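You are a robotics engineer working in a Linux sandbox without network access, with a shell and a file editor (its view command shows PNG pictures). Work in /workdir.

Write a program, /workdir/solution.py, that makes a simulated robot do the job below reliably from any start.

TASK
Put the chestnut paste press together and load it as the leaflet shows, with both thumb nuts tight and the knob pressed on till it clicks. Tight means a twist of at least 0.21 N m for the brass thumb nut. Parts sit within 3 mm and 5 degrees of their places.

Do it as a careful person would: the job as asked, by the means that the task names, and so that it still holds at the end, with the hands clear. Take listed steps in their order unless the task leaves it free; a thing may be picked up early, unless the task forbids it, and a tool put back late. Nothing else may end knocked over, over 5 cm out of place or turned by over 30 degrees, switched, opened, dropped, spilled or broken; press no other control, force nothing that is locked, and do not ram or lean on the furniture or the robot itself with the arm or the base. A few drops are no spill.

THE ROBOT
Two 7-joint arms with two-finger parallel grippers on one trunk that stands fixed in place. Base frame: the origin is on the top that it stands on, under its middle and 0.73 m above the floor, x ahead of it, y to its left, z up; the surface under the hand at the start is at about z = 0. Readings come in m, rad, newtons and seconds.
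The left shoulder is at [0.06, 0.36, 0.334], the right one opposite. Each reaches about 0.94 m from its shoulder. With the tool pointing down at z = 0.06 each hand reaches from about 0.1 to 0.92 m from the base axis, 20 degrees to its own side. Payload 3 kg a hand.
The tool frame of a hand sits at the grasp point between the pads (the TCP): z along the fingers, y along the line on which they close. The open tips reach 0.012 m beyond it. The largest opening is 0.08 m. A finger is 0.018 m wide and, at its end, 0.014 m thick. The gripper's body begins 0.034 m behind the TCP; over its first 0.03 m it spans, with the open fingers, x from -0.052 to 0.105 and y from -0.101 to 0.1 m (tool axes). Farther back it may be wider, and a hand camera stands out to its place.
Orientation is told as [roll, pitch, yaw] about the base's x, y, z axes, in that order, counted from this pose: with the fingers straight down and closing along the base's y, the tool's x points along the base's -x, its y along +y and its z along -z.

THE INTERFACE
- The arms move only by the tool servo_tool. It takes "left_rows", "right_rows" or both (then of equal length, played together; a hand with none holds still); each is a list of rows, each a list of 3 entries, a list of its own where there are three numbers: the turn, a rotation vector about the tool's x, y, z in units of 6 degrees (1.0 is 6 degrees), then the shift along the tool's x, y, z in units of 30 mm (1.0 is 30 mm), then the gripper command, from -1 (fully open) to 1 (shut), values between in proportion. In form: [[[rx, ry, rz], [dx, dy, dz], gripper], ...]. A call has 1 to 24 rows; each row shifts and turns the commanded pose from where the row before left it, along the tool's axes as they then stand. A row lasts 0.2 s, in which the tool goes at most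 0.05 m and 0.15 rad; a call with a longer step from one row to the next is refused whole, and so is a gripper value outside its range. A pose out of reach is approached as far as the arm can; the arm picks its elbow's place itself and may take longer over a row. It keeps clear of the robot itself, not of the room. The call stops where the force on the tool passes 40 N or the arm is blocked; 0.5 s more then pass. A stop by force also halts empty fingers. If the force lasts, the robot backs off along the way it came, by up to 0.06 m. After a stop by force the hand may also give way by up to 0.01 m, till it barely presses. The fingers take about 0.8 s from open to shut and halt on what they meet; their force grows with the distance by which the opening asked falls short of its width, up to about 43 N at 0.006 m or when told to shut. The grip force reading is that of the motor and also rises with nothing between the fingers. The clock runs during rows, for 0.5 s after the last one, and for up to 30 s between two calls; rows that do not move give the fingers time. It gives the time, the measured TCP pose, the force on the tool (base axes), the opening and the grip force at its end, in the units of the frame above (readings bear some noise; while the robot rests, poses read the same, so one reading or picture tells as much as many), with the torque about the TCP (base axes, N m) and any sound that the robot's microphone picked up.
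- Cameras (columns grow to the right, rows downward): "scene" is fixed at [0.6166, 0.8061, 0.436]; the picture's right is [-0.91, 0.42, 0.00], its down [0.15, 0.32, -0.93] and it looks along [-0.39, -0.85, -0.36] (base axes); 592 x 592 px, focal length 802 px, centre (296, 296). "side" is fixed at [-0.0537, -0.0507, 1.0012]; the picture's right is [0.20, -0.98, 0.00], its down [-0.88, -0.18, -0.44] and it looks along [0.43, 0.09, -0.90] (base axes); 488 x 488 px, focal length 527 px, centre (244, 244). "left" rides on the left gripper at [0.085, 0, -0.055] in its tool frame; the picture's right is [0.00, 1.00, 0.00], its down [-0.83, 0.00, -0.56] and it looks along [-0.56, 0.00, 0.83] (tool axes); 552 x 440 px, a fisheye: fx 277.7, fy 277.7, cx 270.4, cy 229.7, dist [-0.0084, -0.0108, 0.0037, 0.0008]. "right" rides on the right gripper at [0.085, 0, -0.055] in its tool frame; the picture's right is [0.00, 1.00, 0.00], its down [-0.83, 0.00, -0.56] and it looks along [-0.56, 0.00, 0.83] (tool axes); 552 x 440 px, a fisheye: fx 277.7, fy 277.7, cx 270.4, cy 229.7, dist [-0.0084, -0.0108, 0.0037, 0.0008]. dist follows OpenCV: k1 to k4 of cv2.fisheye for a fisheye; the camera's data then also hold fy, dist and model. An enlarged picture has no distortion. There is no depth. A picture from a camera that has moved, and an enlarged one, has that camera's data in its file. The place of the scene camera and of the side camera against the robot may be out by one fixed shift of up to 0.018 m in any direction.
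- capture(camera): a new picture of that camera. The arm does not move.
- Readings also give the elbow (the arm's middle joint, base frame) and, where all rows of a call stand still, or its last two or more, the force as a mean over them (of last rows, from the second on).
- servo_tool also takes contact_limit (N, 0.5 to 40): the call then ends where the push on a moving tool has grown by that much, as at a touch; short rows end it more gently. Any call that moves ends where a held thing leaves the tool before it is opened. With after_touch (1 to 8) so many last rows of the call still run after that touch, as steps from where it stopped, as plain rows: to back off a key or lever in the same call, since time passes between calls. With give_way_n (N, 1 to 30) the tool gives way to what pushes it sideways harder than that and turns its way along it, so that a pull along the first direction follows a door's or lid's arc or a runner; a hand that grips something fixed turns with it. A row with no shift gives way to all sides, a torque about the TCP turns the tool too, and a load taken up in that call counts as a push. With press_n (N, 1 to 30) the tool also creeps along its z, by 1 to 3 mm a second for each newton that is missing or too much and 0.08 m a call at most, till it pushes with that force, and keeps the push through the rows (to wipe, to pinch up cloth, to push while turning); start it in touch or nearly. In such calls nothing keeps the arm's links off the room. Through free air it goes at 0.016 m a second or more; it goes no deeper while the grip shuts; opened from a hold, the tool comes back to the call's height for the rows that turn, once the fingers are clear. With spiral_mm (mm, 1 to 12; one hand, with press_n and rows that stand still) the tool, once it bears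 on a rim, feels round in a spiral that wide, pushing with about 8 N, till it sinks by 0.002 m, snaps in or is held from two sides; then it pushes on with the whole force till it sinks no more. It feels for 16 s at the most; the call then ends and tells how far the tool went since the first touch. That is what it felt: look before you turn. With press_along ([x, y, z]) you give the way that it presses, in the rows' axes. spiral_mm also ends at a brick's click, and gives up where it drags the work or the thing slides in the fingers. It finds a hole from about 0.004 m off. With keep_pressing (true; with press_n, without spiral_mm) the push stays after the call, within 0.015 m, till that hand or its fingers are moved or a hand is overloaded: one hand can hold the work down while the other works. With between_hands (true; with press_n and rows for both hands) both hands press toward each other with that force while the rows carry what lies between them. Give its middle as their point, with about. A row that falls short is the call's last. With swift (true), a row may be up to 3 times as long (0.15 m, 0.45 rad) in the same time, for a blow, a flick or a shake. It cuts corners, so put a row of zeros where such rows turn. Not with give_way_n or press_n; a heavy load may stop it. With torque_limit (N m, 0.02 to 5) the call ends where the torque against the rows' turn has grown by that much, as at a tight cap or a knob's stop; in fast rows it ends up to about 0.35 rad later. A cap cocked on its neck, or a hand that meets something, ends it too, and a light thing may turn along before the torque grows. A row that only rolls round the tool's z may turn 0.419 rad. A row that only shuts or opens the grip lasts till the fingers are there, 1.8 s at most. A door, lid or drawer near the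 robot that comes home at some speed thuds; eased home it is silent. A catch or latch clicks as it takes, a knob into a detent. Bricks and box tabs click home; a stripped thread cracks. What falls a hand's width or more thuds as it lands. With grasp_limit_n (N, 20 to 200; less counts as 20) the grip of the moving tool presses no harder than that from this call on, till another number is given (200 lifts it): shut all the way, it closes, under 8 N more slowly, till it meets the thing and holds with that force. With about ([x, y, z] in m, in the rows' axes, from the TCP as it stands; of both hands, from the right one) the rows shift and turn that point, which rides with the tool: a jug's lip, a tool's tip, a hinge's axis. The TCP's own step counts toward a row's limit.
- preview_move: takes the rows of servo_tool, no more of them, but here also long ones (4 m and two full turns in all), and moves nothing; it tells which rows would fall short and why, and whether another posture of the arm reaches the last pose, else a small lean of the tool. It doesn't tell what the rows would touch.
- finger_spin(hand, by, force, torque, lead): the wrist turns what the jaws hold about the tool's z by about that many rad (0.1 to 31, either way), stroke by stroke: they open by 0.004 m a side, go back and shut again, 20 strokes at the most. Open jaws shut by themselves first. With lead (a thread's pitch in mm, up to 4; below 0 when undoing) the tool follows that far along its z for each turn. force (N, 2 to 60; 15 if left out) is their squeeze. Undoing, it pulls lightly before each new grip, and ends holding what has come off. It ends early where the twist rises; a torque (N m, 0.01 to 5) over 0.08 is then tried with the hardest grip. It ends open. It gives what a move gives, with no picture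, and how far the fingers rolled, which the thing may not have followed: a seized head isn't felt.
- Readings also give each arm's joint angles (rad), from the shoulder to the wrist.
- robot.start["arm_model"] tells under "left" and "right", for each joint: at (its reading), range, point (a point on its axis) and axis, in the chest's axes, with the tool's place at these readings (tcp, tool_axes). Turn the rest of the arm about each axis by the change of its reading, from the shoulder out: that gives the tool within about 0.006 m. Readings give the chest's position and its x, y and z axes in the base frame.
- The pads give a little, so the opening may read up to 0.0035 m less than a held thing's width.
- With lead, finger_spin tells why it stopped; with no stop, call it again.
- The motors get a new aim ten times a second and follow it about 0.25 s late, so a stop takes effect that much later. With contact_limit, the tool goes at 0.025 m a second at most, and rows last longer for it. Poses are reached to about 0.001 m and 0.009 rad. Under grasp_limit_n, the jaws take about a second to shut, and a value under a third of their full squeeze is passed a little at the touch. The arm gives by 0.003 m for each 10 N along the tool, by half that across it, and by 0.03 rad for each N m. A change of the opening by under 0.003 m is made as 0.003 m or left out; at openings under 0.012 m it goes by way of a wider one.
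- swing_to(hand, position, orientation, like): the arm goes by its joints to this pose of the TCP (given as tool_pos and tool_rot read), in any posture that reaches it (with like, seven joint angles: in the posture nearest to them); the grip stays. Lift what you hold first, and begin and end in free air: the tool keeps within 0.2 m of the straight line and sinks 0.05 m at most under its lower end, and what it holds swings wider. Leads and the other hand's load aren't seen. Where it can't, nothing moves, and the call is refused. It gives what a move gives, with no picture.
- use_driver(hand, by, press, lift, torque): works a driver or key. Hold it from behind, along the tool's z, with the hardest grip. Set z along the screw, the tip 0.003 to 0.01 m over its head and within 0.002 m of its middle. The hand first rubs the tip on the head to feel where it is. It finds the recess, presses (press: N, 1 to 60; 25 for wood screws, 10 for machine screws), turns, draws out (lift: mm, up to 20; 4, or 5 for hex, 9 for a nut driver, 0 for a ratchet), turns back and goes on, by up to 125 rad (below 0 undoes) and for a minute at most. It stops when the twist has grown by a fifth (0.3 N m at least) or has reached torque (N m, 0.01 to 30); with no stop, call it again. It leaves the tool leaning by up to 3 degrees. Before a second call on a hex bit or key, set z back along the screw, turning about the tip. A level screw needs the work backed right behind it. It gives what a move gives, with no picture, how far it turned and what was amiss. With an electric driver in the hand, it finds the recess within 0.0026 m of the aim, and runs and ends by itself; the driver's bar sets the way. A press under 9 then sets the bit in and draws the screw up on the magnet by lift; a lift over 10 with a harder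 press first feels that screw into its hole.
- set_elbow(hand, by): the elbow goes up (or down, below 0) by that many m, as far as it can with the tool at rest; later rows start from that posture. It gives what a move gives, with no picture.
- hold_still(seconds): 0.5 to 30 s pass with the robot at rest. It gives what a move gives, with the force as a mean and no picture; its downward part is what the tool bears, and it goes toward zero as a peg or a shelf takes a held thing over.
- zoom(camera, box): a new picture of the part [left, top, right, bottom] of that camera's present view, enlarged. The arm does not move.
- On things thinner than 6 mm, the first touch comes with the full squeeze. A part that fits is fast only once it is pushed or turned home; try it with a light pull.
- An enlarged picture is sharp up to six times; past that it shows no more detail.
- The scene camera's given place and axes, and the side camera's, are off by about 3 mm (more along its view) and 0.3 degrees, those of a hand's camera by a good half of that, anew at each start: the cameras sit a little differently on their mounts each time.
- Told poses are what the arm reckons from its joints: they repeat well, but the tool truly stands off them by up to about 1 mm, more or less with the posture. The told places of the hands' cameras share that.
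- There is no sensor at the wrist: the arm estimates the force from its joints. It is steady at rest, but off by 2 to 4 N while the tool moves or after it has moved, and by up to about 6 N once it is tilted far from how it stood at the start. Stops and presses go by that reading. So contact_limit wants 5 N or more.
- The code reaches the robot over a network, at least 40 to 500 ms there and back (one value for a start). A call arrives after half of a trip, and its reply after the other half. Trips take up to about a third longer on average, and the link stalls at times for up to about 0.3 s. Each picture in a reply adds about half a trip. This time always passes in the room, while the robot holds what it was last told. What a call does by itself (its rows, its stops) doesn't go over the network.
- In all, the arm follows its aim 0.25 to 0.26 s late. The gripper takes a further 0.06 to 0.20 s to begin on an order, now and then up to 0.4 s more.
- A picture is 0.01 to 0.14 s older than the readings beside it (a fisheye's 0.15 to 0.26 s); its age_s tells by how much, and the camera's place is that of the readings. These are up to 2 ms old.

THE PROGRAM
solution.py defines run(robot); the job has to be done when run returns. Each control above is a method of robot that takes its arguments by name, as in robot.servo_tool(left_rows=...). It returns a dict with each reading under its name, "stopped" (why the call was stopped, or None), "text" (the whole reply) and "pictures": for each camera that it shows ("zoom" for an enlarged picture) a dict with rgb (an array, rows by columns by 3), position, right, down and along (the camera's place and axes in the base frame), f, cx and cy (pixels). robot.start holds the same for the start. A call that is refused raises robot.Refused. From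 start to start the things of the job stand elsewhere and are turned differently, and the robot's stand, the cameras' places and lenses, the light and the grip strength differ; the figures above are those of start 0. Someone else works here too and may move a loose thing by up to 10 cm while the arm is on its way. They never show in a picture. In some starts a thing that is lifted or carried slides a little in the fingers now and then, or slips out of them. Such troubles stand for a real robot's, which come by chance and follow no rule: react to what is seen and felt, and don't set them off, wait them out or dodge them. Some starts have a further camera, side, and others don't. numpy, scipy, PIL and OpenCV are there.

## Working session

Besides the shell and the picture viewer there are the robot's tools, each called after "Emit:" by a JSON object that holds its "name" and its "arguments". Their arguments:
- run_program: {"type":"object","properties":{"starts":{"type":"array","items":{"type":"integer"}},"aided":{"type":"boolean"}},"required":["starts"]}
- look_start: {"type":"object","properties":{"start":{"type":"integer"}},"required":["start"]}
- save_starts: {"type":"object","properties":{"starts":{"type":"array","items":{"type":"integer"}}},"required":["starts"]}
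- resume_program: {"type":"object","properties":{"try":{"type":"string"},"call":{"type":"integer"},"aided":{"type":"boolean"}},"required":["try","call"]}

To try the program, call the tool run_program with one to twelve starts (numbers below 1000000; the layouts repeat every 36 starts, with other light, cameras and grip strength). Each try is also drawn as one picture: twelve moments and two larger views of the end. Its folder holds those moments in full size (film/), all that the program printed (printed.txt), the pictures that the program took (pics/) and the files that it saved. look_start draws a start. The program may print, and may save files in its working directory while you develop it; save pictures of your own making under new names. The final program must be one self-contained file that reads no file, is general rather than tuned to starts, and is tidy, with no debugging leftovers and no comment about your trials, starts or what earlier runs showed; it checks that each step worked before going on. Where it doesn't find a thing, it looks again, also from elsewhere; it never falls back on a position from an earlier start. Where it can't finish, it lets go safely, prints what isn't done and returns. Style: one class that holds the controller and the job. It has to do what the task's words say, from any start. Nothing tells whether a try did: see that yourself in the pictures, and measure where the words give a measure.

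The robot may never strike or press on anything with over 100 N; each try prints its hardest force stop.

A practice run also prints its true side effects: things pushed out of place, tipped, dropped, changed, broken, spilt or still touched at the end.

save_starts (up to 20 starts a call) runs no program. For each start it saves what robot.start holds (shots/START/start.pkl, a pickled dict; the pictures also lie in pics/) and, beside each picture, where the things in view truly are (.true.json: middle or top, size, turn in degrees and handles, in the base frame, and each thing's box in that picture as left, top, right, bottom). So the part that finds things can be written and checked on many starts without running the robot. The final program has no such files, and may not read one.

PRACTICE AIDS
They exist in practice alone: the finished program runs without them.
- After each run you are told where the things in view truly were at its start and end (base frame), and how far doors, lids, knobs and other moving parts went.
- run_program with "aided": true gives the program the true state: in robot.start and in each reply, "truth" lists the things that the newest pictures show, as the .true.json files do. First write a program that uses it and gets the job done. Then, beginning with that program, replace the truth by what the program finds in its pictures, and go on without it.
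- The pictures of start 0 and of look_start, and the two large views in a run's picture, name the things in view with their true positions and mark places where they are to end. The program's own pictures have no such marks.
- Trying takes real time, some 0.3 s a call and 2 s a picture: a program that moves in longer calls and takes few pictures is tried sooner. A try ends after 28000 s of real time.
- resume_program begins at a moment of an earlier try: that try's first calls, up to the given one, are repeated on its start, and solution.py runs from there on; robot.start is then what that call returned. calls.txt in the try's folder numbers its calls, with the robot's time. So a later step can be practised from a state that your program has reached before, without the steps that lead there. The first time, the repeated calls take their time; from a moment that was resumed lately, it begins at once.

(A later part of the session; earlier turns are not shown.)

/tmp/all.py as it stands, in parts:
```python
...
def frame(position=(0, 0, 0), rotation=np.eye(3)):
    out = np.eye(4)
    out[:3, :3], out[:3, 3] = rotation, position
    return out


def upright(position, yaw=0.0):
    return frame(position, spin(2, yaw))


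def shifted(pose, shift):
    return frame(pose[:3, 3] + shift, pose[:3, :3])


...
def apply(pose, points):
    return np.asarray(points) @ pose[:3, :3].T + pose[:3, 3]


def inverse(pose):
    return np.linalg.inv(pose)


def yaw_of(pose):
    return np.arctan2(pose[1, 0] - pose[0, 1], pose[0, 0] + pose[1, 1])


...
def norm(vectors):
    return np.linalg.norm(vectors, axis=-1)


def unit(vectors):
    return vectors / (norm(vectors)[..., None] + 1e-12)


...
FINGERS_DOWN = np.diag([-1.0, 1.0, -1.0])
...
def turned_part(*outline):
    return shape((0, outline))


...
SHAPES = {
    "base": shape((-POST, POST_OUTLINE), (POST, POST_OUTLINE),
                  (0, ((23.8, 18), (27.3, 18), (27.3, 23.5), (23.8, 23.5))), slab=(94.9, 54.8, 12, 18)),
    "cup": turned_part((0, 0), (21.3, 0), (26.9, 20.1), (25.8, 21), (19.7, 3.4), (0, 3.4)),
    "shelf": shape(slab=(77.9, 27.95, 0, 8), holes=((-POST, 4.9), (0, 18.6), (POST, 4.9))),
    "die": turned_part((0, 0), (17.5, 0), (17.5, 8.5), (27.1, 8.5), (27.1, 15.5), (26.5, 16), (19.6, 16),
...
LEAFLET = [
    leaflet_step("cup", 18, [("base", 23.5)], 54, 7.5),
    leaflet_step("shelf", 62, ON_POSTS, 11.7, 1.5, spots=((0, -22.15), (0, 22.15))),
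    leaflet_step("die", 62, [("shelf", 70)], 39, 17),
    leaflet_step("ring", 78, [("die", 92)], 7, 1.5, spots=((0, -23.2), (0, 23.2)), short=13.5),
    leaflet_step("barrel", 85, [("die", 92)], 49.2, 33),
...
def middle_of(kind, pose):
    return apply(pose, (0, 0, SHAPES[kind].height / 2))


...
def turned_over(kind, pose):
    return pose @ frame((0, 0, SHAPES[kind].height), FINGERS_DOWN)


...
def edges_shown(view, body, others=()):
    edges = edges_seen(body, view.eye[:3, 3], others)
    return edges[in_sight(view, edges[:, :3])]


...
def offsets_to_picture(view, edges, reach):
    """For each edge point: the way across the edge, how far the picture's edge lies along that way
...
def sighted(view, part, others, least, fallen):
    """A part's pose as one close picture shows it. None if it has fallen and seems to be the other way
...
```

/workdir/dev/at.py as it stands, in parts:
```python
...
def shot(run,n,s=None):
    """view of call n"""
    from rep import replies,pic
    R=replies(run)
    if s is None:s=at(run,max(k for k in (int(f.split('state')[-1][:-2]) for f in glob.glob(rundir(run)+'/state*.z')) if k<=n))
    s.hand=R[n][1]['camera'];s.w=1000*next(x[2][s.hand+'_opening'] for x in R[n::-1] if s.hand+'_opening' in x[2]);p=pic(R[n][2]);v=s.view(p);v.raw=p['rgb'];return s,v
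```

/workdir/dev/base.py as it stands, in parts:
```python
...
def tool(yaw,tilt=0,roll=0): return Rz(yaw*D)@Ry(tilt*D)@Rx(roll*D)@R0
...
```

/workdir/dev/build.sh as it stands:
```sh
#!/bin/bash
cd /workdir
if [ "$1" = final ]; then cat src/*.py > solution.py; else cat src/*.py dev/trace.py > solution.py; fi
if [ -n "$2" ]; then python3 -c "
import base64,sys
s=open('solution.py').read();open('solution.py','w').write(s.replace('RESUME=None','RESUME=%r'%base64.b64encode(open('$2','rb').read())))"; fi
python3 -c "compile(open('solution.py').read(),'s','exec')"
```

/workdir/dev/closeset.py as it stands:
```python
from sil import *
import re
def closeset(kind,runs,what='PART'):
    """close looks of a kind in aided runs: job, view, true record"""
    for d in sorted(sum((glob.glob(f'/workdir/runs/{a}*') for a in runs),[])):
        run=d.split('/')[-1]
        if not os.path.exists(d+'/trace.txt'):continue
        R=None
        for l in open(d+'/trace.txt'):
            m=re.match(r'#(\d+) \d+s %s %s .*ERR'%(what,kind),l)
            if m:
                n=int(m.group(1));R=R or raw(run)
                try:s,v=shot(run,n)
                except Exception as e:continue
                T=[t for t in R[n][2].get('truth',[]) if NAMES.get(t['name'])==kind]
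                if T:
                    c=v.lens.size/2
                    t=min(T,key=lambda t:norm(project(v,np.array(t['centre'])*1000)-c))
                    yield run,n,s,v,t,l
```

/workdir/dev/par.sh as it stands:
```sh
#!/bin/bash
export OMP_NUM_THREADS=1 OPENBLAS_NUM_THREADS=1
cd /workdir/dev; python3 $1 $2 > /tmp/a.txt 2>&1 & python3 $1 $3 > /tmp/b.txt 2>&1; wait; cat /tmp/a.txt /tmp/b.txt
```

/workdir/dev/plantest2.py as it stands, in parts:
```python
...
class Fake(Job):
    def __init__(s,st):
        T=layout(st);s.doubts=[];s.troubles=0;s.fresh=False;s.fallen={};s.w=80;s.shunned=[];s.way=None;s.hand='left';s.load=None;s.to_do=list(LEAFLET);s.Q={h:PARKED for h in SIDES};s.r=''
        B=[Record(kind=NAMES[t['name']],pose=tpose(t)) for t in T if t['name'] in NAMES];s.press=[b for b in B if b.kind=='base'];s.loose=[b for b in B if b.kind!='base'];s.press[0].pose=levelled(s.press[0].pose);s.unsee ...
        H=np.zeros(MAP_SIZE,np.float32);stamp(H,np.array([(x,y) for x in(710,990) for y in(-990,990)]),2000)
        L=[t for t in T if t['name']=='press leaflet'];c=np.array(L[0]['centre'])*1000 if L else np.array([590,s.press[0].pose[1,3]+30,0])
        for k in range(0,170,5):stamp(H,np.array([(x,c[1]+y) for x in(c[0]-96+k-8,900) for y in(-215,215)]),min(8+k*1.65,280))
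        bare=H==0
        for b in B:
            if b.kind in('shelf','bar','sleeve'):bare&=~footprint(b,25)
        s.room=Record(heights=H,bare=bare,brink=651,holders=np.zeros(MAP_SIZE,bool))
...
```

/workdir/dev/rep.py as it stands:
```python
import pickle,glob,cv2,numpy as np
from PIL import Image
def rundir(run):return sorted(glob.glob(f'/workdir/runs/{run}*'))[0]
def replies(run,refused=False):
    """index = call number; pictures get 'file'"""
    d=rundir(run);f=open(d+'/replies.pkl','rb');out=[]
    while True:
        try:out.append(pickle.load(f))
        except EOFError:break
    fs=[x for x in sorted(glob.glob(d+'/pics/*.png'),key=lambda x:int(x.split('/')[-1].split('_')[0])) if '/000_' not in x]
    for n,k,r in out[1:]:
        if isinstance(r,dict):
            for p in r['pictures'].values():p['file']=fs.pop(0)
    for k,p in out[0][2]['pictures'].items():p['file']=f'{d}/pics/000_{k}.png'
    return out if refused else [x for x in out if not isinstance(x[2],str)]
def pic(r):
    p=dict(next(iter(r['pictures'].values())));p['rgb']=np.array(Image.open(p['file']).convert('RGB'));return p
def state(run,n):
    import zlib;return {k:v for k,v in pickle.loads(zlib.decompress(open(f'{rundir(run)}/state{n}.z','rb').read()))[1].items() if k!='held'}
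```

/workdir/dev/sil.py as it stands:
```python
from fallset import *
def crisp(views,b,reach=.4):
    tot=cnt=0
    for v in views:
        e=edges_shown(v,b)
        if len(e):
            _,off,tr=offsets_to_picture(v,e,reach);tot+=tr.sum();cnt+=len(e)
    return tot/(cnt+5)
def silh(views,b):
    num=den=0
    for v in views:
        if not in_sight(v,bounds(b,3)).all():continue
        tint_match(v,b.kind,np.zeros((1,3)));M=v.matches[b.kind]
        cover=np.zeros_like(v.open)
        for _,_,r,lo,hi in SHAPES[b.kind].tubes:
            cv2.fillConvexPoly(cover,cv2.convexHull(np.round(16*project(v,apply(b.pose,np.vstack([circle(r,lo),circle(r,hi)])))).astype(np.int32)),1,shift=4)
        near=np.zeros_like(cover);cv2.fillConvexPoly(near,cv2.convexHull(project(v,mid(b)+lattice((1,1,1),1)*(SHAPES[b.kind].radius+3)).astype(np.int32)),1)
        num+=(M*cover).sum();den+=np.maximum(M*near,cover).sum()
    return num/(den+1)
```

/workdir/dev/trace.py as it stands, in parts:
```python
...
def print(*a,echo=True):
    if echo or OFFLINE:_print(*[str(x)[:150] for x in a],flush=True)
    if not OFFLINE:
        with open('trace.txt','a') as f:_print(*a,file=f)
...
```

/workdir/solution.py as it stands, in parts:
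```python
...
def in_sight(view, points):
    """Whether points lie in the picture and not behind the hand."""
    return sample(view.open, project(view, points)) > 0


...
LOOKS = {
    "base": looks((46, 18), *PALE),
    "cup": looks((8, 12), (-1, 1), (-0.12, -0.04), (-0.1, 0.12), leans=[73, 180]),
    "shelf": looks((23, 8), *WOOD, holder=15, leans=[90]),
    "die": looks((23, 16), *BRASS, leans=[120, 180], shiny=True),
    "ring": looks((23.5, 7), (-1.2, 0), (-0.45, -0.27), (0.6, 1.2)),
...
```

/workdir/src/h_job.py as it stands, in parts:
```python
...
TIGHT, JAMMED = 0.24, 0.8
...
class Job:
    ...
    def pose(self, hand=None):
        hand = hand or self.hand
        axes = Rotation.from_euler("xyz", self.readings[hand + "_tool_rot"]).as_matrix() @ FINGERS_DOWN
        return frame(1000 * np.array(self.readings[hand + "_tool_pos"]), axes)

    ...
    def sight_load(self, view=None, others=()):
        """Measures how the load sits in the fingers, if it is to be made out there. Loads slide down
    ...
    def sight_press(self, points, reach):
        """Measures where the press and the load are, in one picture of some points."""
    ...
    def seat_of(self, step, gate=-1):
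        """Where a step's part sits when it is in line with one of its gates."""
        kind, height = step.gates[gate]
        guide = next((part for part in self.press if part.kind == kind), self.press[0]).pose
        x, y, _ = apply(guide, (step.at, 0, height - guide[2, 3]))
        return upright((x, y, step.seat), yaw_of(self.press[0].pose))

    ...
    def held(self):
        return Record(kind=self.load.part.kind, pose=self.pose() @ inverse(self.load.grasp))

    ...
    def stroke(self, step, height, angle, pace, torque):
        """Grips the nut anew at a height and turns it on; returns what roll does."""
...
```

View /workdir/pics/a.png

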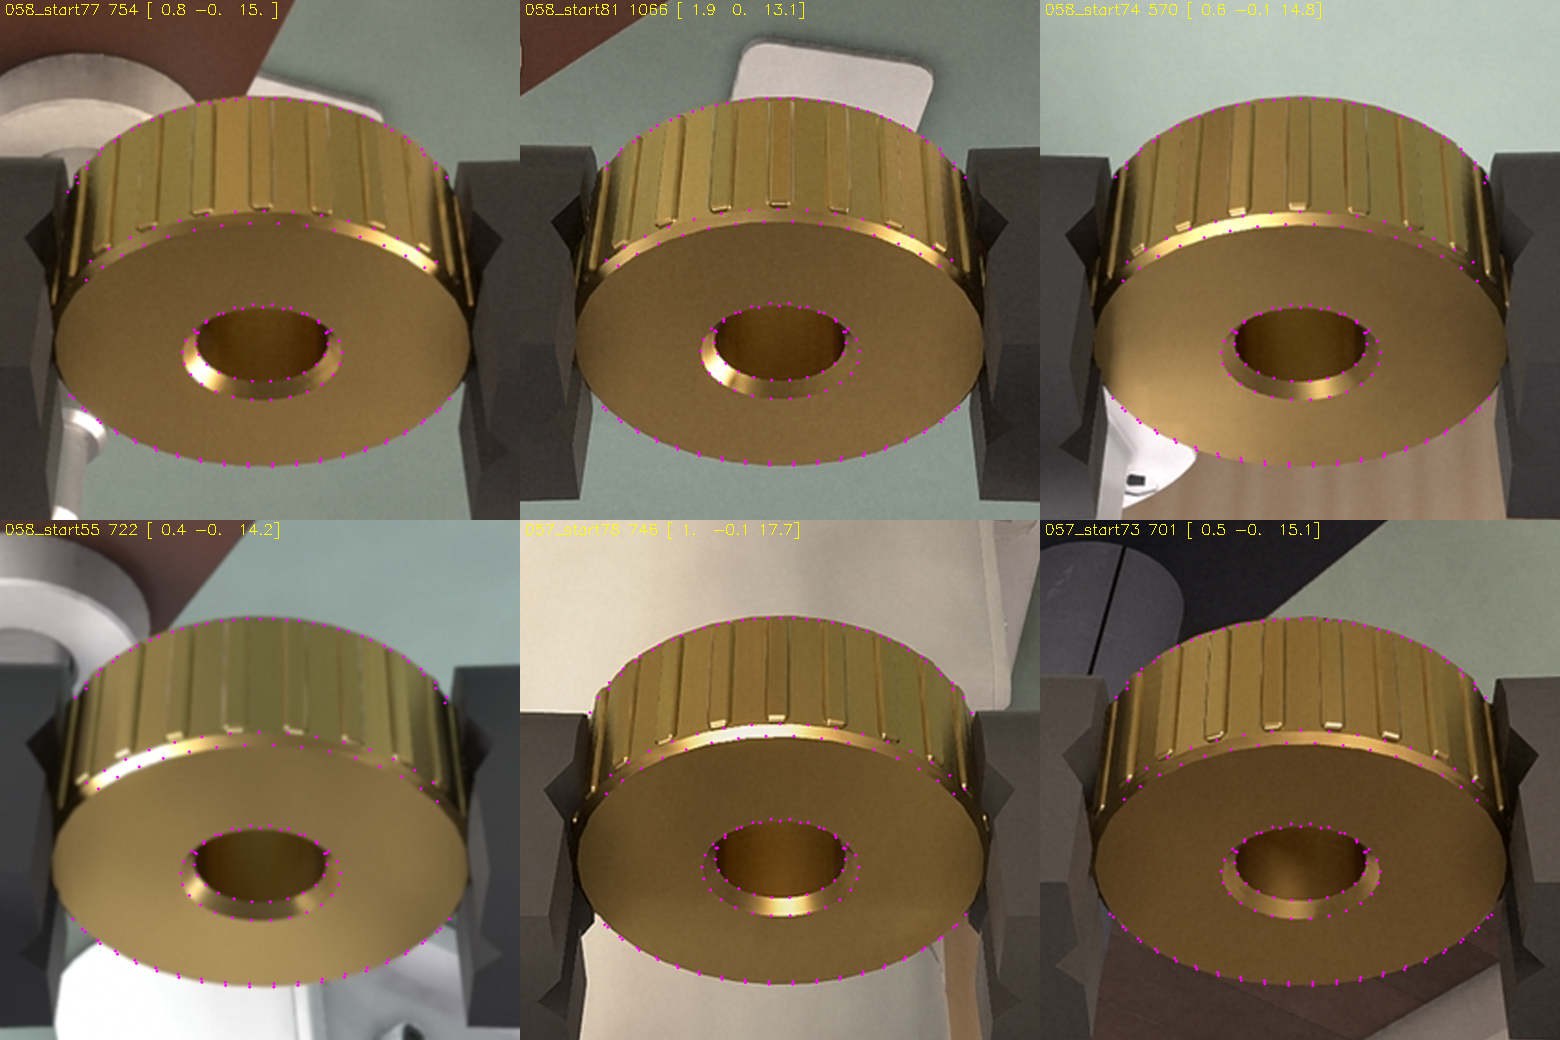

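```bash
cd /workdir && cat > dev/nutrel.py <<'EOF'
from closeset import *
import collections
from rep import replies
def nut(r,c):return turned_part((5.15,0),(7.45,0),(7.9,.45),(7.9,4.4),(r-.5,4.4),(r,4.9),(r,14-c),(r-c,14),(5.15,14),(4.3,13.2),(4.3,.8))
VAR={k:nut(*k) for k in((13.95,.5),(14.05,.55),(14.1,.5))}
E=collections.defaultdict(list);tags=[]
for d in sorted(sum((glob.glob(f'/workdir/runs/{a}*') for a in sys.argv[1:]),[])):
    run=d.split('/')[-1]
    if not os.path.exists(d+'/trace.txt'):continue
    L=open(d+'/trace.txt').read().split('\n');R=raw(run);S=sorted(int(f.split('state')[-1][:-2]) for f in glob.glob(d+'/state*.z'))
    T=lambda n,kind:[np.array(t['centre'])*1000 for t in R[n][2].get('truth',[]) if NAMES.get(t['name'])==kind]
    loads=[(int(m[1]),np.array(m[2].split(),float)) for m in (re.match(r'#(\d+) \S+ LOAD nut.*prior nut \[([^\]]*)',l) for l in L) if m]
    seats=[int(m[1]) for m in (re.match(r'#(\d+) \S+ SEAT nut sup',l) for l in L) if m]
    for k,k2 in zip(S,S[1:]+[9999]):
        two=[x for x in loads if k<x[0]<k2][:2];later=[n for n in seats if n>k]
        if len(two)<2 or not later or two[1][0]-two[0][0]>4:continue
        s=at(run,k);step=s.to_do[0]
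        if step.kind!='nut':continue
        p0=s.press;V=[shot(run,n,s)[1] for n,_ in two];seat=s.seat_of(step)[:3,3]
        post=min(T(later[0],'nut'),key=lambda t:norm(t-seat));sl=T(two[0][0],'sleeve');sl2=T(later[0],'sleeve')
        if not sl:continue
        sl=min(sl,key=lambda t:norm(t-seat))
        if norm((sl-post)[:2])>1.5:post=sl
        post=(post+sl)/2;tags.append(f'{run[:3]}_{run[9:]}#{two[1][0]}')
        for key,form in VAR.items():
            SHAPES['nut']=form;s.press=p0;v=V[0];c=min(T(two[0][0],'nut'),key=lambda t:norm(t-v.tool[:3,3]))+v.tool[:3,:3]@(two[0][1]*(1,1,-1))
            s.load=Record(part=Record(kind='nut'),step=step,opening=s.w,grasp=inverse(upright(c-(0,0,7),yaw_of(v.tool@frame(rotation=FINGERS_DOWN))))@v.tool);s.check_load=lambda:0
            for v,reach in zip(V,(8,3)):s.look_at=lambda p:v;s.pose=lambda:v.tool;s.sight_press(np.zeros((1,3)),reach)
            a=mid(s.held())-min(T(two[1][0],'nut'),key=lambda t:norm(t-v.tool[:3,3]));b=s.seat_of(step)[:3,3]-post;b[2]=s.press[0].pose[2,3]
            E[key].append(np.r_[a@v.tool[:3,:3],b@v.tool[:3,:3],(a-b)@v.tool[:3,:3]])
np.set_printoptions(suppress=True,precision=2)
for k,e in E.items():
    e=np.array(e);r=norm(e[:,6:8]);print(k,len(e),'nut',np.median(e[:,:3],0),'post',np.median(e[:,3:6],0),e[:,3:6].std(0),'rel',np.median(e[:,6:8],0),e[:,6:8].std(0),[f'{tags[i]}:{e[i,6:8].round(1)}' for i in np.argsort(-r)[:3]])
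EOF
time dev/par.sh nutrel.py "046 047 049 050" "055 057 058"
```

```text
(13.95, 0.5) 20 nut [ 1.42 -0.05 -0.18] post [-0.1  -0.14  1.1 ] [0.47 0.41 0.45] rel [ 1.47 -0.11] [0.58 0.46] ['046_10#502:[ 2.7 -0.1]', '049_15#655:[2.5 0.3]', '049_42#1069:[1.9 1.2]']
(14.05, 0.55) 20 nut [ 1.17 -0.06 -0.04] post [-0.11 -0.14  1.1 ] [0.47 0.41 0.45] rel [ 1.22 -0.11] [0.58 0.46] ['046_10#502:[ 2.4 -0.2]', '049_42#1069:[1.6 1.2]', '049_38#712:[ 2.  -0.2]']
(14.1, 0.5) 20 nut [ 1.01 -0.05  0.07] post [-0.06 -0.14  1.1 ] [0.47 0.41 0.46] rel [ 1.05 -0.1 ] [0.59 0.46] ['046_10#502:[ 2.2 -0.1]', '049_42#1069:[1.5 1.1]', '049_38#712:[ 1.9 -0.2]']
(13.95, 0.5) 22 nut [ 1.33 -0.12 -0.5 ] post [-0.69 -0.16  1.13] [0.72 0.7  0.61] rel [ 1.74 -0.  ] [0.68 0.62] ['058_55#722:[ 2.8 -1.4]', '058_81#1066:[ 2.7 -0. ]', '057_84#681:[2.6 0.8]']
(14.05, 0.55) 22 nut [ 1.11 -0.12 -0.38] post [-0.68 -0.16  1.18] [0.72 0.7  0.6 ] rel [ 1.51 -0.01] [0.69 0.62] ['058_55#722:[ 2.6 -1.4]', '058_81#1066:[ 2.5 -0. ]', '057_84#681:[2.3 0.8]']
(14.1, 0.5) 22 nut [ 0.96 -0.12 -0.28] post [-0.67 -0.16  1.13] [0.72 0.7  0.61] rel [ 1.33 -0.01] [0.69 0.62] ['058_55#722:[ 2.4 -1.4]', '058_81#1066:[ 2.4 -0. ]', '057_84#681:[2.1 0.8]']
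real	2m1.267s
user	3m46.447s
sys	0m0.425s
```

```bash
cd /workdir && grep -h "LOAD nut" runs/05[578]*/trace.txt | sed 's/.*change \(\[[^]]*\]\).*ERR nut \(\[[^]]*\]\).*prior nut \(\[[^]]*\]\).*/\3>\2/' | awk 'NR%2==0' | head -24 | paste - - - ; sed -n 1,58p src/c_parts.py
```

```text
[1.4 0.5 0.2]>[1.8 0.4 0.3]	[ 1.3 -0.6  0.3]>[ 1.7 -0.6  0.4]	[ 2.  -0.1 -0.3]>[ 2.  -0.1 -0.3]
[0.  0.2 0.2]>[0.1 0.2 0.4]	[ 1.2 -0.2  0.2]>[ 1.4 -0.2  0.4]	[-0.1 -0.7  0.5]>[ 0.6 -0.7  0.5]
[ 1.  0. -0.]>[1.2 0.  0.1]	[ 0.7  0.4 -0.1]>[1.1 0.5 0.3]	[0.8 0.1 0.2]>[0.6 0.1 0.2]
[-0.1 -0.1  0.6]>[ 0.4 -0.1  0.8]	[ 0.7 -0.8 -0.8]>[ 1.4 -0.7 -0.4]	[ 0.3 -0.7 -0.9]>[ 1.1 -0.7 -0.6]
[ 1.1 -0.5 -0.4]>[ 1.3 -0.5 -0.3]	[ 0.6 -0.3  2.3]>[ 1.5 -0.3 -0.1]	[ 0.4 -0.9  0.3]>[ 1.  -1.   0.8]
[ 1.2 -1.3  0.3]>[ 1.3 -1.3  0.4]	[0.7 0.5 0.2]>[1.2 0.4 0.4]	[0.8 0.  0.8]>[0.7 0.  0.8]
[ 1.3  0.1 -0.7]>[ 1.5  0.1 -0.6]	[ 0.7  0.3 -1.1]>[ 1.1  0.3 -0.6]	[ 1.7 -0.1  0.2]>[ 2.  -0.2  0.3]
[ 0.6 -1.  -0.4]>[ 0.8 -1.   0.2]	[ 0.6 -0.5  0.5]>[ 0.9 -0.5  0.7]	[ 0.6 -0.5  0.3]>[ 0.5 -0.5  0.3]
# ----------------------------------------------------------------------------------------------
# The parts of the press
# ----------------------------------------------------------------------------------------------

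POST = 62
POST_TOP = 178
FALLEN = 30 * DEG
UPSIDE_DOWN = 150 * DEG


def line_edge(start, end):
    """An edge is a row of points, each followed by the direction in which the edge runs there."""
    start, way = np.array(start, float), np.subtract(end, start)
    count = int(norm(way) / 1.5) + 1
    return np.c_[start + np.outer(np.arange(count) + 0.5, way / count), np.tile(unit(way), (count, 1))]


def rim_edge(x, radius, z):
    points = circle(radius, count=int(3 * radius) + 10)
    return np.c_[points + (x, 0, z), np.cross((0, 0, 1), unit(points))]


def slab_edges(a, b, corner, top):
    edges = []
    for z in (0, top):
        for side in (-1, 1):
            edges.append(line_edge((corner - a, side * b, z), (a - corner, side * b, z)))
            edges.append(line_edge((side * a, corner - b, z), (side * a, b - corner, z)))
    return edges


def tubes_of(x, outline):
    """A turned body as a stack of tubes: x, inner and outer radius, underside and top."""
    corners = np.array(outline, float)
    (r0, z0), (r1, z1) = corners.T, np.roll(corners, 1, 0).T
    levels = np.unique(np.r_[z0, *(np.arange(min(a, b), max(a, b), 2.5)
                                   for a, b in zip(z0[r0 != r1], z1[r0 != r1]))])
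    tubes = []
    for low, high in zip(levels, levels[1:]):
        z = (low + high) / 2
        cut = (z0 < z) != (z1 < z)
        radii = r0[cut] + (r1 - r0)[cut] * (z - z0[cut]) / (z1 - z0)[cut]
        tubes.append((x, radii.min(), radii.max(), low, high))
    return tubes


def shape(*lathes, slab=None, holes=()):
    """Turned bodies (x, outline as (radius, z) corners) and a slab with round holes (x, radius).

    A slab is (half length, half width, corner radius, thickness).
    """
    rims = [(x, r, z) for x, outline in lathes for r, z in outline if r]
    rims += [(x, r, z) for x, r in holes for z in (0, slab[3])]
    creases = np.vstack([rim_edge(*rim) for rim in rims] + (slab_edges(*slab) if slab else []))
    poles = [(x, 0, z) for x, outline in lathes for r, z in outline if not r]
    return Record(lathes=lathes, slab=slab, holes=holes, creases=creases, corners=np.vstack([creases[:, :3], *poles]),
                  tubes=np.array([tube for lathe in lathes for tube in tubes_of(*lathe)]).reshape(-1, 5),
                  height=max(z for _, _, z in rims) if slab else max(z for _, z in lathes[0][1]),
```

```bash
cd /workdir && dev/py <<'EOF'
from closeset import *
from scipy.optimize import least_squares
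D=[]
for run,n,s,v,t,l in closeset('nut',['055','057','058','049'],'LOAD'):
    c=np.array(t['centre'])*1000
    if v.lens.focus[0]<700 or t['tilt']>0:continue
    s.pose=lambda:v.tool;yaw=yaw_of(v.tool@frame(rotation=FINGERS_DOWN))
    s.load=Record(part=Record(kind='nut'),step=LEAFLET[11],opening=s.w,grasp=inverse(upright(c-(0,0,7.5),yaw))@v.tool);b=s.sight_load(v)
    ray=unit(mid(b)-v.eye[:3,3]);want=c+v.tool[:3,:3]@(-.3,0,.9);b.pose=shifted(b.pose,ray*((want-mid(b))@ray))
    D.append((v,b,(mid(b)-want)@v.tool[:3,:3]))
print(len(D),'across-ray residual',np.mean([d[2] for d in D],0))
# per rim: mean offsets, as change of radius and of z
rims=[(13.95,4.9),(13.95,13.5),(13.45,14),(5.15,14),(4.3,13.2)]
for r,z in rims:
    A=[];y=[];W=[]
    for v,b,_ in D:
        e=edges_shown(v,b);q=apply(inverse(b.pose),e[:,:3]);m=(abs(norm(q[:,:2])-r)<.02)&(abs(q[:,2]-z)<.02);e=e[m]
        if not len(e):continue
        ac,off,tr=offsets_to_picture(v,e,.25);rad=unit((e[:,:3]-b.pose[:3,3])*(1,1,0))
        A.append(np.c_[(ac*rad).sum(1),ac[:,2]]);y.append(off);W.append(tr)
    A=np.vstack(A);y=np.concatenate(y);W=np.sqrt(np.concatenate(W))
    print(r,z,len(y),'dr,dz',np.linalg.lstsq(A*W[:,None],y*W,rcond=None)[0].round(2).tolist(),'dr only',np.linalg.lstsq(A[:,:1]*W[:,None],y*W,rcond=None)[0].round(2).tolist(),'trust %.2f'%(W**2).mean())
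EOF
```

```text
32 across-ray residual [-0.08 -0.23 -0.11]
13.95 4.9 626 dr,dz [-0.17, -0.56] dr only [0.17] trust 0.27
13.95 13.5 1106 dr,dz [0.14, 0.13] dr only [0.1] trust 0.50
13.45 14 1150 dr,dz [0.07, 0.1] dr only [0.07] trust 0.68
5.15 14 800 dr,dz [0.03, 0.12] dr only [0.02] trust 0.64
4.3 13.2 704 dr,dz [0.04, 0.12] dr only [0.06] trust 0.62
```

```bash
cd /workdir && python3 - <<'EOF'
s=open('dev/nutrel.py').read()
s=s.replace("def nut(r,c):return turned_part((5.15,0),(7.45,0),(7.9,.45),(7.9,4.4),(r-.5,4.4),(r,4.9),(r,14-c),(r-c,14),(5.15,14),(4.3,13.2),(4.3,.8))","def nut(r,z):return turned_part((5.2,0),(7.5,0),(8,.5),(8,z),(r-.5,z),(r,z+.45),(r,13.5),(r-.5,14),(5.2,14),(4.35,13.2),(4.35,.8))")
s=s.replace("((13.95,.5),(14.05,.55),(14.1,.5))","((14,4),(14.05,3.9),(14.1,3.85))")
open('dev/nutrel.py','w').write(s)
EOF
time dev/par.sh nutrel.py "046 047 049 050" "055 057 058"
```

```text
(14, 4) 20 nut [ 0.2  -0.06  0.63] post [-0.11 -0.14  1.1 ] [0.46 0.4  0.46] rel [ 0.21 -0.11] [0.57 0.45] ['046_10#502:[ 1.4 -0.1]', '049_42#1069:[0.6 1.1]', '049_15#655:[1.1 0.2]']
(14.05, 3.9) 20 nut [-0.23 -0.07  0.89] post [-0.11 -0.14  1.1 ] [0.47 0.41 0.46] rel [-0.17 -0.11] [0.56 0.45] ['049_42#1069:[0.2 1.1]', '046_10#502:[ 1.  -0.2]', '049_16#642:[-1.  -0.1]']
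(14.1, 3.85) 20 nut [-0.52 -0.07  1.07] post [-0.11 -0.14  1.1 ] [0.47 0.41 0.46] rel [-0.46 -0.11] [0.57 0.45] ['049_16#642:[-1.3 -0.1]', '047_19#792:[-1.2 -0.3]', '046_10#661:[-1.2  0.1]']
(14, 4) 22 nut [-0.01 -0.13  0.29] post [-0.67 -0.16  1.13] [0.72 0.7  0.61] rel [ 0.43 -0.01] [0.68 0.62] ['058_55#722:[ 1.4 -1.4]', '057_84#681:[1.4 0.8]', '058_81#1066:[ 1.4 -0.1]']
(14.05, 3.9) 22 nut [-0.45 -0.14  0.56] post [-0.68 -0.16  1.14] [0.72 0.7  0.61] rel [ 0.01 -0.02] [0.69 0.62] ['058_55#722:[ 1.  -1.4]', '055_42#570:[-1.   1.1]', '057_73#701:[-0.7 -1.3]']
(14.1, 3.85) 22 nut [-0.75 -0.14  0.74] post [-0.68 -0.16  1.14] [0.72 0.7  0.61] rel [-0.28 -0.02] [0.68 0.62] ['055_42#570:[-1.3  1.1]', '057_73#701:[-1.  -1.3]', '058_77#894:[-1.4  0.7]']
real	1m57.652s
user	3m41.049s
sys	0m0.407s
```

```bash
cd /workdir && dev/e <<'EOF'
sub('C','''turned_part((5.15, 0), (7.45, 0), (7.9, 0.45), (7.9, 4.4), (13.45, 4.4), (13.95, 4.9), (13.95, 13.5),
                       (13.45, 14), (5.15, 14), (4.3, 13.2), (4.3, 0.8)),''','''turned_part((5.2, 0), (7.5, 0), (8, 0.5), (8, 3.9), (13.55, 3.9), (14.05, 4.35), (14.05, 13.5),
                       (13.55, 14), (5.2, 14), (4.35, 13.2), (4.35, 0.8)),''')
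EOF
sed -n 42,52p runs/058_start81/trace.txt | cut -c1-150; awk -F'[# ]' '$2>=295 && $2<306' runs/058_start81/trace.txt | grep -v "  \. " | cut -c1-150; python3 - <<'EOF'
import re,glob,collections
H=collections.defaultdict(list)
for f in sorted(glob.glob('/workdir/runs/05[04-9]*/trace.txt')+glob.glob('/workdir/runs/049*/trace.txt')):
    k=None
    for l in open(f):
        m=re.search(r'===== (\w+)',l)
        if m:k=m[1];new=True
        if 'lower_to<pass_gate' in l:
            if new:H[k].append(0);new=False
            H[k][-1]+='STOP' in l
for k in H:print(k,len(H[k]),[x for x in H[k] if x])
EOF
```

```text
#53 90s   . r swing_straight<swing [337.5  64.2 303.2] u=283.7 w=52.8 F [-0.1 -2.8 -0.9]   
#54 92s   . r swing_straight<swing [335.5  97.2 301.3] u=281.8 w=52.8 F [-1.1 -1.  -0.1]   
#55 92s   . r swing_straight<swing [331.2 129.9 298.6] u=279.1 w=52.8 F [ 0.8 -2.1  0.4]   
#56 93s   . r swing_straight<swing [324.6 161.6 294.1] u=274.6 w=52.8 F [ 0.8 -0.4 -1.3]   
#57 94s   . r swing_straight<swing [314.7 193.2 287.2] u=267.7 w=52.8 F [ 0.6 -1.5 -0.2]   
#58 95s   . r hover<bring [314.9 193.  287.4] u=267.9 w=52.8 F [ 0.6 -1.6 -0.1]   
#59 95s   . hover ok r [315.1 193.2  37.5] 3.3 [ 1.1  0.2 -0.   1.9  0.   1.  -0.4] [ 1.1  0.7 -0.   2.   0.   0.5 -0.4]
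#60 95s LOAD cup change [-1.5 -0.3  1.3] [ 0.2  0.5 -0. ] sup 0.63 ERR cup [-1.  -0.  -2.1] lean 0.4/0 | prior cup [ 0.4  0.3 -0.7] lean 0.2/0
#60 95s PRESS 8 moved [-0.8 -1.9 -2.2] 0.4 sup 0.77 ERR base [ 0.4  0.1 -2.2] lean 0.3/0 dyaw 0.2 REL [-1.4 -0.1 -0.1]
#64 100s   . r go_down<look_over_seat [313.2 189.7 122.3]  w=0.9 F [ 2.2 -0.9 -1.2]   
cup: it has slipped out of the fingers
#295 572s SURVEY cpu 212 base [315.  192.9] 51 shelf(303,376):0.73 bar(314,461):0.75 ring(69,-88):0.89 die(587,-79):0.71 paste(249,33):0.79 bush(155,-
#295 572s rss 638 ===== cup
#302 610s SEAT cup sup 0.76 off [-0.8  1.2 -1. ] ERR cup [ 0.  -0.3 -0.5] lean 0.4/0
#303 612s rss 638 ===== shelf
#303 612s PLAN shelf cost 10.8 right tilt 0 pick 0.8 put 10.0  cpu 0
cup 28 []
shelf 28 []
die 28 []
ring 26 []
barrel 21 []
paste 21 []
piston 21 []
sleeve 45 [1, 5, 1]
bar 21 [1]
bush 20 [2]
nut 42 [1, 4, 4, 3, 5, 11, 11, 11, 3, 1, 9, 5, 6, 9, 8, 4, 11, 2, 11, 8, 1, 4, 2, 12, 4, 4, 13, 9]
knob 20 []
```

```bash
cd /workdir && dev/e <<'EOF'
sub('H','''        self.doubts = []
        self.way = None
''','''        self.vague = set()
        self.doubts = []
        self.way = None
''')
sub('H','''        """Tells whether all parts were found beyond doubt."""
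        self.loose, sure = [], 0
''','''        """Notes the kinds that are not found beyond doubt; tells whether there are none."""
        self.loose, self.vague = [], set()
''')
sub('H','''                self.loose.append(part)
                sights = sum(in_sight(view, part.pose[:3, 3]) for view in views)
                sure += part.likeness > 0.65 * LOOKS[kind].usual and (sights > 2 or kind not in self.fallen)
        return sure == len(self.to_do)
''','''                self.loose.append(part)
            if not part or part.likeness < 0.65 * LOOKS[kind].usual or (
                    kind in self.fallen and sum(in_sight(view, part.pose[:3, 3]) for view in views) < 3):
                self.vague.add(kind)
        return not self.vague
''')
sub('H','''        if missing or self.unseen:
''','''        if missing or self.unseen or step.kind in self.vague & self.fallen.keys():
''')
EOF
sed -i 's/s.doubts=\[\];s.troubles=0/s.doubts=[];s.vague=set();s.troubles=0/' dev/plantest2.py; dev/build.sh final; awk 'length>120{print FILENAME": "FNR": "length}' solution.py; python3 -m pyflakes solution.py 2>&1 | head; cat src/a_geom.py | head -40; wc solution.py
```

```text
solution.py: 2064: 122
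python3.13: No module named pyflakes
"""Assembles and loads the chestnut paste press, in the order of its leaflet.

Lengths are in millimetres and angles in radians; a pose is a 4 x 4 matrix in the base frame.
"""
from copy import copy
from functools import lru_cache
from heapq import heappop, heappush
from itertools import product
from types import SimpleNamespace as Record

import cv2
import numpy as np
from scipy.spatial.transform import Rotation

DEG = np.pi / 180


# ----------------------------------------------------------------------------------------------
# Poses
# ----------------------------------------------------------------------------------------------

def spin(axis, angle):
    """Rotation matrices about the x (0), y (1) or z (2) axis."""
    angle = np.asarray(angle, float)
    out = np.zeros(angle.shape + (3, 3))
    i, j = (axis + 1) % 3, (axis + 2) % 3
    out[..., axis, axis] = 1
    out[..., i, i] = out[..., j, j] = np.cos(angle)
    out[..., j, i] = np.sin(angle)
    out[..., i, j] = -np.sin(angle)
    return out


def frame(position=(0, 0, 0), rotation=np.eye(3)):
    out = np.eye(4)
    out[:3, :3], out[:3, 3] = rotation, position
    return out


def upright(position, yaw=0.0):
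  2230  13335 109304 solution.py
```

```bash
cd /workdir && python3 - <<'EOF'
import ast,re
src=open('solution.py').read();t=ast.parse(src)
names=[]
for n in ast.walk(t):
    if isinstance(n,ast.FunctionDef):names.append(n.name)
for n in t.body:
    if isinstance(n,ast.Assign):names+=[x.id for g in n.targets for x in ast.walk(g) if isinstance(x,ast.Name)]
    if isinstance(n,(ast.Import,ast.ImportFrom)):names+=[a.asname or a.name for a in n.names]
print([n for n in names if len(re.findall(r'\b%s\b'%n,src))<2])
for f in ast.walk(t):
    if isinstance(f,ast.FunctionDef):
        st={x.id for x in ast.walk(f) if isinstance(x,ast.Name) and isinstance(x.ctx,ast.Store)}|{a.arg for a in f.args.args};ld={x.id for x in ast.walk(f) if isinstance(x,ast.Name) and isinstance(x.ctx,ast.Load)}
        if st-ld-{'_','self'}:print(f.name,st-ld-{'_'})
EOF
cat src/f_find.py | sed -n 1,178p
```

```text
['__init__']
# ----------------------------------------------------------------------------------------------
# Finding parts and obstacles
# ----------------------------------------------------------------------------------------------

def looks(probe, brightness, greenness, warmth, holder=0, leans=(), shiny=False, usual=0.65):
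    """The ranges of a part's tints on a circle (radius, z) on top of it, the height of the holder
    on which it may wait, and the other leans at which it may come to rest. A shiny part may also
    be white with glare."""
    return Record(probe=circle(*probe, count=9), rests=sorted({0, holder}), leans=np.multiply(leans, DEG),
                  shiny=shiny, usual=usual, ranges=np.array([brightness, greenness, warmth]).T)


PALE = (-0.3, 1), (-0.1, -0.04), (-0.1, 0.2)
WOOD = (-1.2, 0), (-0.21, -0.11), (0.2, 0.8)
BRASS = (-1, 1), (0.02, 0.13), (0.3, 0.85)
LOOKS = {
    "base": looks((46, 18), *PALE),
    "cup": looks((8, 12), (-1, 1), (-0.12, -0.04), (-0.1, 0.12), leans=[73, 180]),
    "shelf": looks((23, 8), *WOOD, holder=15, leans=[90]),
    "die": looks((23, 16), *BRASS, leans=[120, 180], shiny=True),
    "ring": looks((23.5, 7), (-1.2, 0), (-0.45, -0.27), (0.6, 1.2)),
    "barrel": looks((22, 50), (-0.6, 0.6), (-0.05, 0.02), (-0.1, 0.08), leans=[90], usual=0.4),
    "paste": looks((10, 35), (-0.8, 0.3), (-0.07, 0), (0.45, 0.85), holder=4, leans=[10, 90]),
    "piston": looks((13, 12), *PALE, leans=[102]),
    "sleeve": looks((6.8, 82), *PALE, holder=12, leans=[90]),
    "bar": looks((14, 10), *WOOD, holder=15, leans=[90]),
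    "bush": looks((11, 18), *PALE, leans=[62, 90, 180]),
    "nut": looks((9.5, 14), *BRASS, leans=[90, 180], shiny=True),
    "knob": looks((10, 23), (-1.8, -0.35), (-0.12, -0.06), (-0.08, 0.12), leans=[60, 97, 180]),
}
PERCHES = (9, 18)
PRESS_SPREAD = (2, 2, 1, 0.2, 0.2, 1)
SEAT_PLAY = lattice((2.4, 2.4, 0), 0.25)


def tint_match(view, kind, probes):
    """How well the colour on some circles of points suits a kind of part, from 0 to 1."""
    if kind not in view.matches:
        off = (view.tints - np.clip(view.tints, *LOOKS[kind].ranges)) * np.float32([4, 40, 10])
        glare = (view.rgb[..., 0] > 235) * np.float32(0.8 * LOOKS[kind].shiny)
        view.matches = {kind: np.maximum(np.exp(-(off ** 2).sum(2)), glare)}
    return sample(view.matches[kind], project(view, probes)).mean(-1)


def probe_shown(view, body, others):
    """The points of a body's colour probe that lie in a picture and behind no other body."""
    probe = LOOKS[body.kind].probe
    points = apply(body.pose, probe * (0.8, 0.8, 0.6) if on_side(body.pose) else probe)
    for other in others if body.kind != "base" else []:
        points = points[~hidden_by(other, points, view.eye[:3, 3])]
    return points[in_sight(view, points)]


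def likeness(views, body, others=()):
    """How well edges and colour in the pictures bear a body out, from 0 to 1."""
    total, count, tints = 0, 0, []
    for view in views:
        edges = edges_shown(view, body, others)
        if len(edges):
            total += agreement(view, edges, np.zeros((1, 3)), 0)[0, 0]
            count += len(edges)
            probe = probe_shown(view, body, others)
            tints += [tint_match(view, body.kind, probe)] if len(probe) > 2 else []
    if not tints:
        return 0
    return total / (count + 0.03 * len(SHAPES[body.kind].creases)) * np.sqrt((max(tints) + np.mean(tints)) / 2)


def edge_shares(views, kind, stances, places, spacing):
    """For each of a part's stances at each of some places: the share of its edges that the pictures bear out."""
    sums = np.zeros((len(stances), 2, len(places)))
    patches = places[:, 0] // 120 * 100 + places[:, 1] // 120
    for view in views:
        seen = in_sight(view, places + middle_of(kind, stances[0]))
        for patch in np.unique(patches[seen]):
            some = np.flatnonzero(seen & (patches == patch))
            middle = places[some].mean(0)
            for stance, total in zip(stances, sums):
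                edges = edges_seen(Record(kind=kind, pose=shifted(stance, middle)), view.eye[:3, 3])
                edges = edges[np.linspace(0, len(edges) - 1, 120).astype(int)]
                total[:, some] += agreement(view, edges, places[some] - middle, spacing / 2)
    return sums[:, 0] / (sums[:, 1] + 20)


def rough_places(views, backdrop, kind, lean, places, spacing):
    """The four likeliest of some places for a part that rests at a lean, as poses."""
    lying = FALLEN < lean < UPSIDE_DOWN
    yaws = range(0, 180, 5) if SHAPES[kind].slab else range(0, 360, 8 if lying else 45 if 0 < lean < FALLEN else 360)
    stances = [resting(kind, lean, yaw * DEG) for yaw in yaws]
    probe = circle(3, count=9) + middle_of(kind, stances[0]) if lying else apply(stances[0], LOOKS[kind].probe)
    tints = np.zeros(len(places))
    for view in views:
        seen = in_sight(view, places + probe.mean(0))
        tints[seen] = np.maximum(tints[seen], tint_match(view, kind, places[seen, None] + probe))
    places, tints = places[tints > 0.45], tints[tints > 0.45]
    now, before = (edge_shares(some, kind, stances, places, spacing) for some in (views, backdrop))
    scores = np.sqrt(tints) * (now - np.maximum(before, 0))
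    best, poses = scores.max(0), []
    while len(poses) < 4 and best.max(initial=0) > 0.02:
        at = best.argmax()
        poses.append(shifted(stances[scores[:, at].argmax()], places[at]))
        best[norm(places[:, :2] - places[at, :2]) < 12] = 0
    return poses


def fitted(views, kind, pose, askew):
    """A part fitted to the pictures from a rough pose; its lean is free only if it may be askew."""
    body = Record(kind=kind, pose=pose)
    sway, swivel = 4 * askew, 3 if SHAPES[kind].slab else 0
    for _ in range(2 * askew):
        fit(views, [group([body], (4, 4, 4, 6, 6, swivel))], reaches=(4, 4, 3, 3, 2))
    fit(views, [group([body], (3, 3, 2, sway, sway, swivel))], reaches=(2, 2, 1.5, 1, 1))
    return body


def find(views, kind, allowed, rests, backdrop=()):
    """The parts of a kind that may be on the allowed cells of the map, resting at a height and a lean.
    What the pictures of a backdrop show as well does not count."""
    found = []
    for z, lean in rests:
        stride = 2 if SHAPES[kind].slab or lean or z in PERCHES else 1
        places = cell_middles(z)[::stride, ::stride][allowed[::stride, ::stride]]
        for pose in rough_places(views, backdrop, kind, lean, places, stride * CELL):
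            body = fitted(views, kind, pose, bool(lean > 0 or z in PERCHES))
            body.likeness = likeness(views, body) - max(likeness(backdrop, body), 0)
            body.likeness /= 1 + ((body.pose[2, 3] + 1 - pose[2, 3]) / 18) ** 2
            found.append(body)
    return found


def other_rests(views, part):
    """A part fitted anew from each of the other ways in which it may have come to rest at its place."""
    kind, middle = part.kind, middle_of(part.kind, part.pose)
    if SHAPES[kind].slab:
        poses = [part.pose @ frame(rotation=spin(1, pitch * DEG) @ spin(0, roll * DEG))
                 for pitch in (-10, 0, 10) for roll in (-45, -20, 0, 20, 45)]
    else:
        poses = [resting(kind, lean, yaw * DEG) for lean in (0, *LOOKS[kind].leans)
                 for yaw in range(0, 360, 20 if FALLEN < lean < UPSIDE_DOWN else 360)]
    poses = [shifted(pose, middle - middle_of(kind, pose)) for pose in poses]
    return [fitted(views, kind, raised(pose, -corners_of(kind, pose)[:, 2].min(initial=0)), True) for pose in poses]


def settled(part):
    """A part's pose, brought onto the table or its holder if it was seen close to one of them."""
    lowest = corners_of(part.kind, part.pose)[:, 2].min() if lean_of(part.pose) > 4 * DEG else part.pose[2, 3]
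    sag = min((rest - lowest for rest in LOOKS[part.kind].rests), key=abs)
    return raised(part.pose, sag if sag > -5 else 0)


def close_fit(view, kind, pose, others):
    """A part fitted to one close picture. The sheen along a lying one looks much like its edges."""
    shifts = [best_shift(view, [Record(kind=kind, pose=pose)], lattice((8, 8, 0), 0.5), others)]
    shifts += list(lattice((4, 4, 0), 2)) if on_side(pose) else []
    bodies = [Record(kind=kind, pose=shifted(pose, shift)) for shift in shifts]
    sway = 3 if kind == "paste" or lean_of(pose) > 4 * DEG else 0.3
    for body in bodies:
        fit([view], [group([body], (3, 3, 2, sway, sway, 2 if SHAPES[kind].slab else 0))], others)
    return max(bodies, key=lambda body: crispness([view], body, others))


def sighted(view, part, others, least, fallen):
    """A part's pose as one close picture shows it. None if it has fallen and seems to be the other way
    up, or if its likeness is under least and its edges alone leave some doubt."""
    if len(probe_shown(view, part, others)) < 5:
        return part.pose
    seen = close_fit(view, part.kind, part.pose, others)
    if fallen and part.kind in HEAD_GRIPS and not on_side(part.pose):
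        over = close_fit(view, part.kind, turned_over(part.kind, part.pose), others)
        odds = 0.85 if part.kind == "nut" and lean_of(part.pose) < FALLEN else 1.15
        if support(view, [over], others) > odds * support(view, [seen], others):
            return None
    least *= LOOKS[part.kind].usual * (0.7 if lean_of(part.pose) > FALLEN else 1)
    if likeness([view], seen, others) > least or support(view, [seen], others) > 0.5:
        return settled(seen)
    return None
```

```bash
cd /workdir && dev/e <<'EOF'
sub('H','''            twisted, angle = self.stroke(step, height, *((min(free, 4.2), 0.38, JAMMED) if free > 1 else (2, 0.1, TIGHT)))
''','''            angle, pace, torque = (min(free, 4.2), 0.38, JAMMED) if free > 1 else (2, 0.1, TIGHT)
            twisted, angle = self.stroke(step, height, angle, pace, torque)
''')
EOF
sed -n 600,603p runs/058_start74/calls.txt | cut -c1-260; ls runs/053_start51; dev/py <<'EOF'
from closeset import *
bad=0;N=0;E=[]
for run,n,s,v,t,l in closeset('nut',['050','054','055','056','057','058'],'PART'):
    c=np.array(t['centre'])*1000
    if c[2]>10 or 5<t['tilt']<175:continue
    up=upright(c-(0,0,7));N+=1
    poses=[up,turned_over('nut',up)][::1 if t['tilt']<90 else -1]
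    a,b=(sighted(v,Record(kind='nut',pose=p),(),.5,True) for p in poses)
    if a is None or b is not None:print(run,n,t['tilt'],a is not None,b is not None)
    else:E.append((middle_of('nut',a)-c)@v.tool[:3,:3])
print(N,np.mean(E,0),np.std(E,0))
EOF
```

```text
600 1102.8 s servo_tool
601 1106.2 s servo_tool
602 1107.5 s servo_tool
603 1110.9 s servo_tool
calls.txt
film
film.png
pics
printed.txt
solution.py
100 [-0.53 -0.07  0.03] [0.65 0.7  0.12]
```

```bash
cd /workdir && cat dev/frompics.py | head -40; cat dev/nuts.py | head -40; dev/build.sh final; awk 'length>120' solution.py; tail -5 solution.py; python3 -c "import solution"; cp solution.py dev/final_v1.py
```

```text
from plantest3 import *
def ppic(run,n):
    f=glob.glob(f'{rundir(run)}/pics/{n:03d}_*.png')[0];p=json.load(open(f[:-3]+'json'));p['rgb']=np.array(Image.open(f).convert('RGB'));return p,f.split('_')[-1][:-4]
def pjob(run):
    s=Fake(1);s.told_mounts=TOLD;s.mounts={};s.backdrop=[]
    N=sorted(int(f.split('/')[-1].split('_')[0]) for f in glob.glob(rundir(run)+'/pics/*zoom.png'))
    for h,n in(('left',N[0]),('right',N[4])):
        p,_=ppic(run,n);s.mounts[h]=shifted(TOLD[h],-mount_error(view_of(p,told_eye(p)@inverse(TOLD[h]),TOLD[h])))
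    return s
def pviews(s,run,a,b):
    wide=[];close=[];s.w=80
    for f in sorted(glob.glob(rundir(run)+'/pics/*t.png')):
        n=int(f.split('/')[-1].split('_')[0])
        if a<=n<=b:
            for L,k in((wide,n),(close,n+1)):
                p,h=ppic(run,k);s.hand=h if h!='zoom' else s.hand;v=s.view(p);v.raw=p['rgb'];L.append(v)
    return wide,close
def crops(views,point,bodies=(),half=45,k=4):
    ims=[]
    for v in views:
        if in_sight(v,np.array([point],float))[0]:
            u=project(v,np.array(point,float));im=draw(v,list(bodies),k=k);im=cv2.getRectSubPix(im,(2*half*k,2*half*k),tuple((u+.5)*k-.5));ims.append(im)
    return ims
import sys;sys.path.insert(0,'/workdir/dev')
from at import *
def P(r,h):return frame(1000*np.array(r[h+'_tool_pos']),Rotation.from_euler('xyz',r[h+'_tool_rot']).as_matrix()@FINGERS_DOWN)
def T(r,name,p):return min((t for t in r['truth'] if t['name']==name),key=lambda t:norm(np.array(t['centre'])*1000-p))
for run in sys.argv[1:]:
    R=raw(run);seq=[];last=-99
    for n,(name,kw,r) in enumerate(R):
        if name=='servo_tool' and 'torque_limit' in kw:
            h='left' if 'left_rows' in kw else 'right'
            if n-last>9:seq.append([])
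            last=n
            b,c=P(R[n-1][2],h),P(r,h)
            ang=(turn_between(b,c)[2]+1)%(2*np.pi)-1
            n0,n1=(T(R[k][2],'brass thumb nut',c[:3,3]) for k in (n-1,n+1))
            d=(n0['yaw']-n1['yaw']+60)%360-60
            seq[-1].append((ang/DEG,d,kw['torque_limit'],bool(r['stopped']),n0['centre'][2]*1000))
    for S in seq:
        S=np.array(S);k=next((i for i in range(len(S)) if S[i,0]-S[i,1]>12 and S[:i,0].sum()>400),len(S)-3)
        print(run,'z0 %.0f'%S[0,4],'nut total %.0f'%S[:,1].sum(),' '.join('%.0f/%.0f%s'%(a,d,'!'*int(s)) for a,d,l,s,z in S[k:][:9]))
        self.attempt(lambda: self.use(OTHER[self.hand]), "end")


def run(robot):
    Job(robot).run()
```

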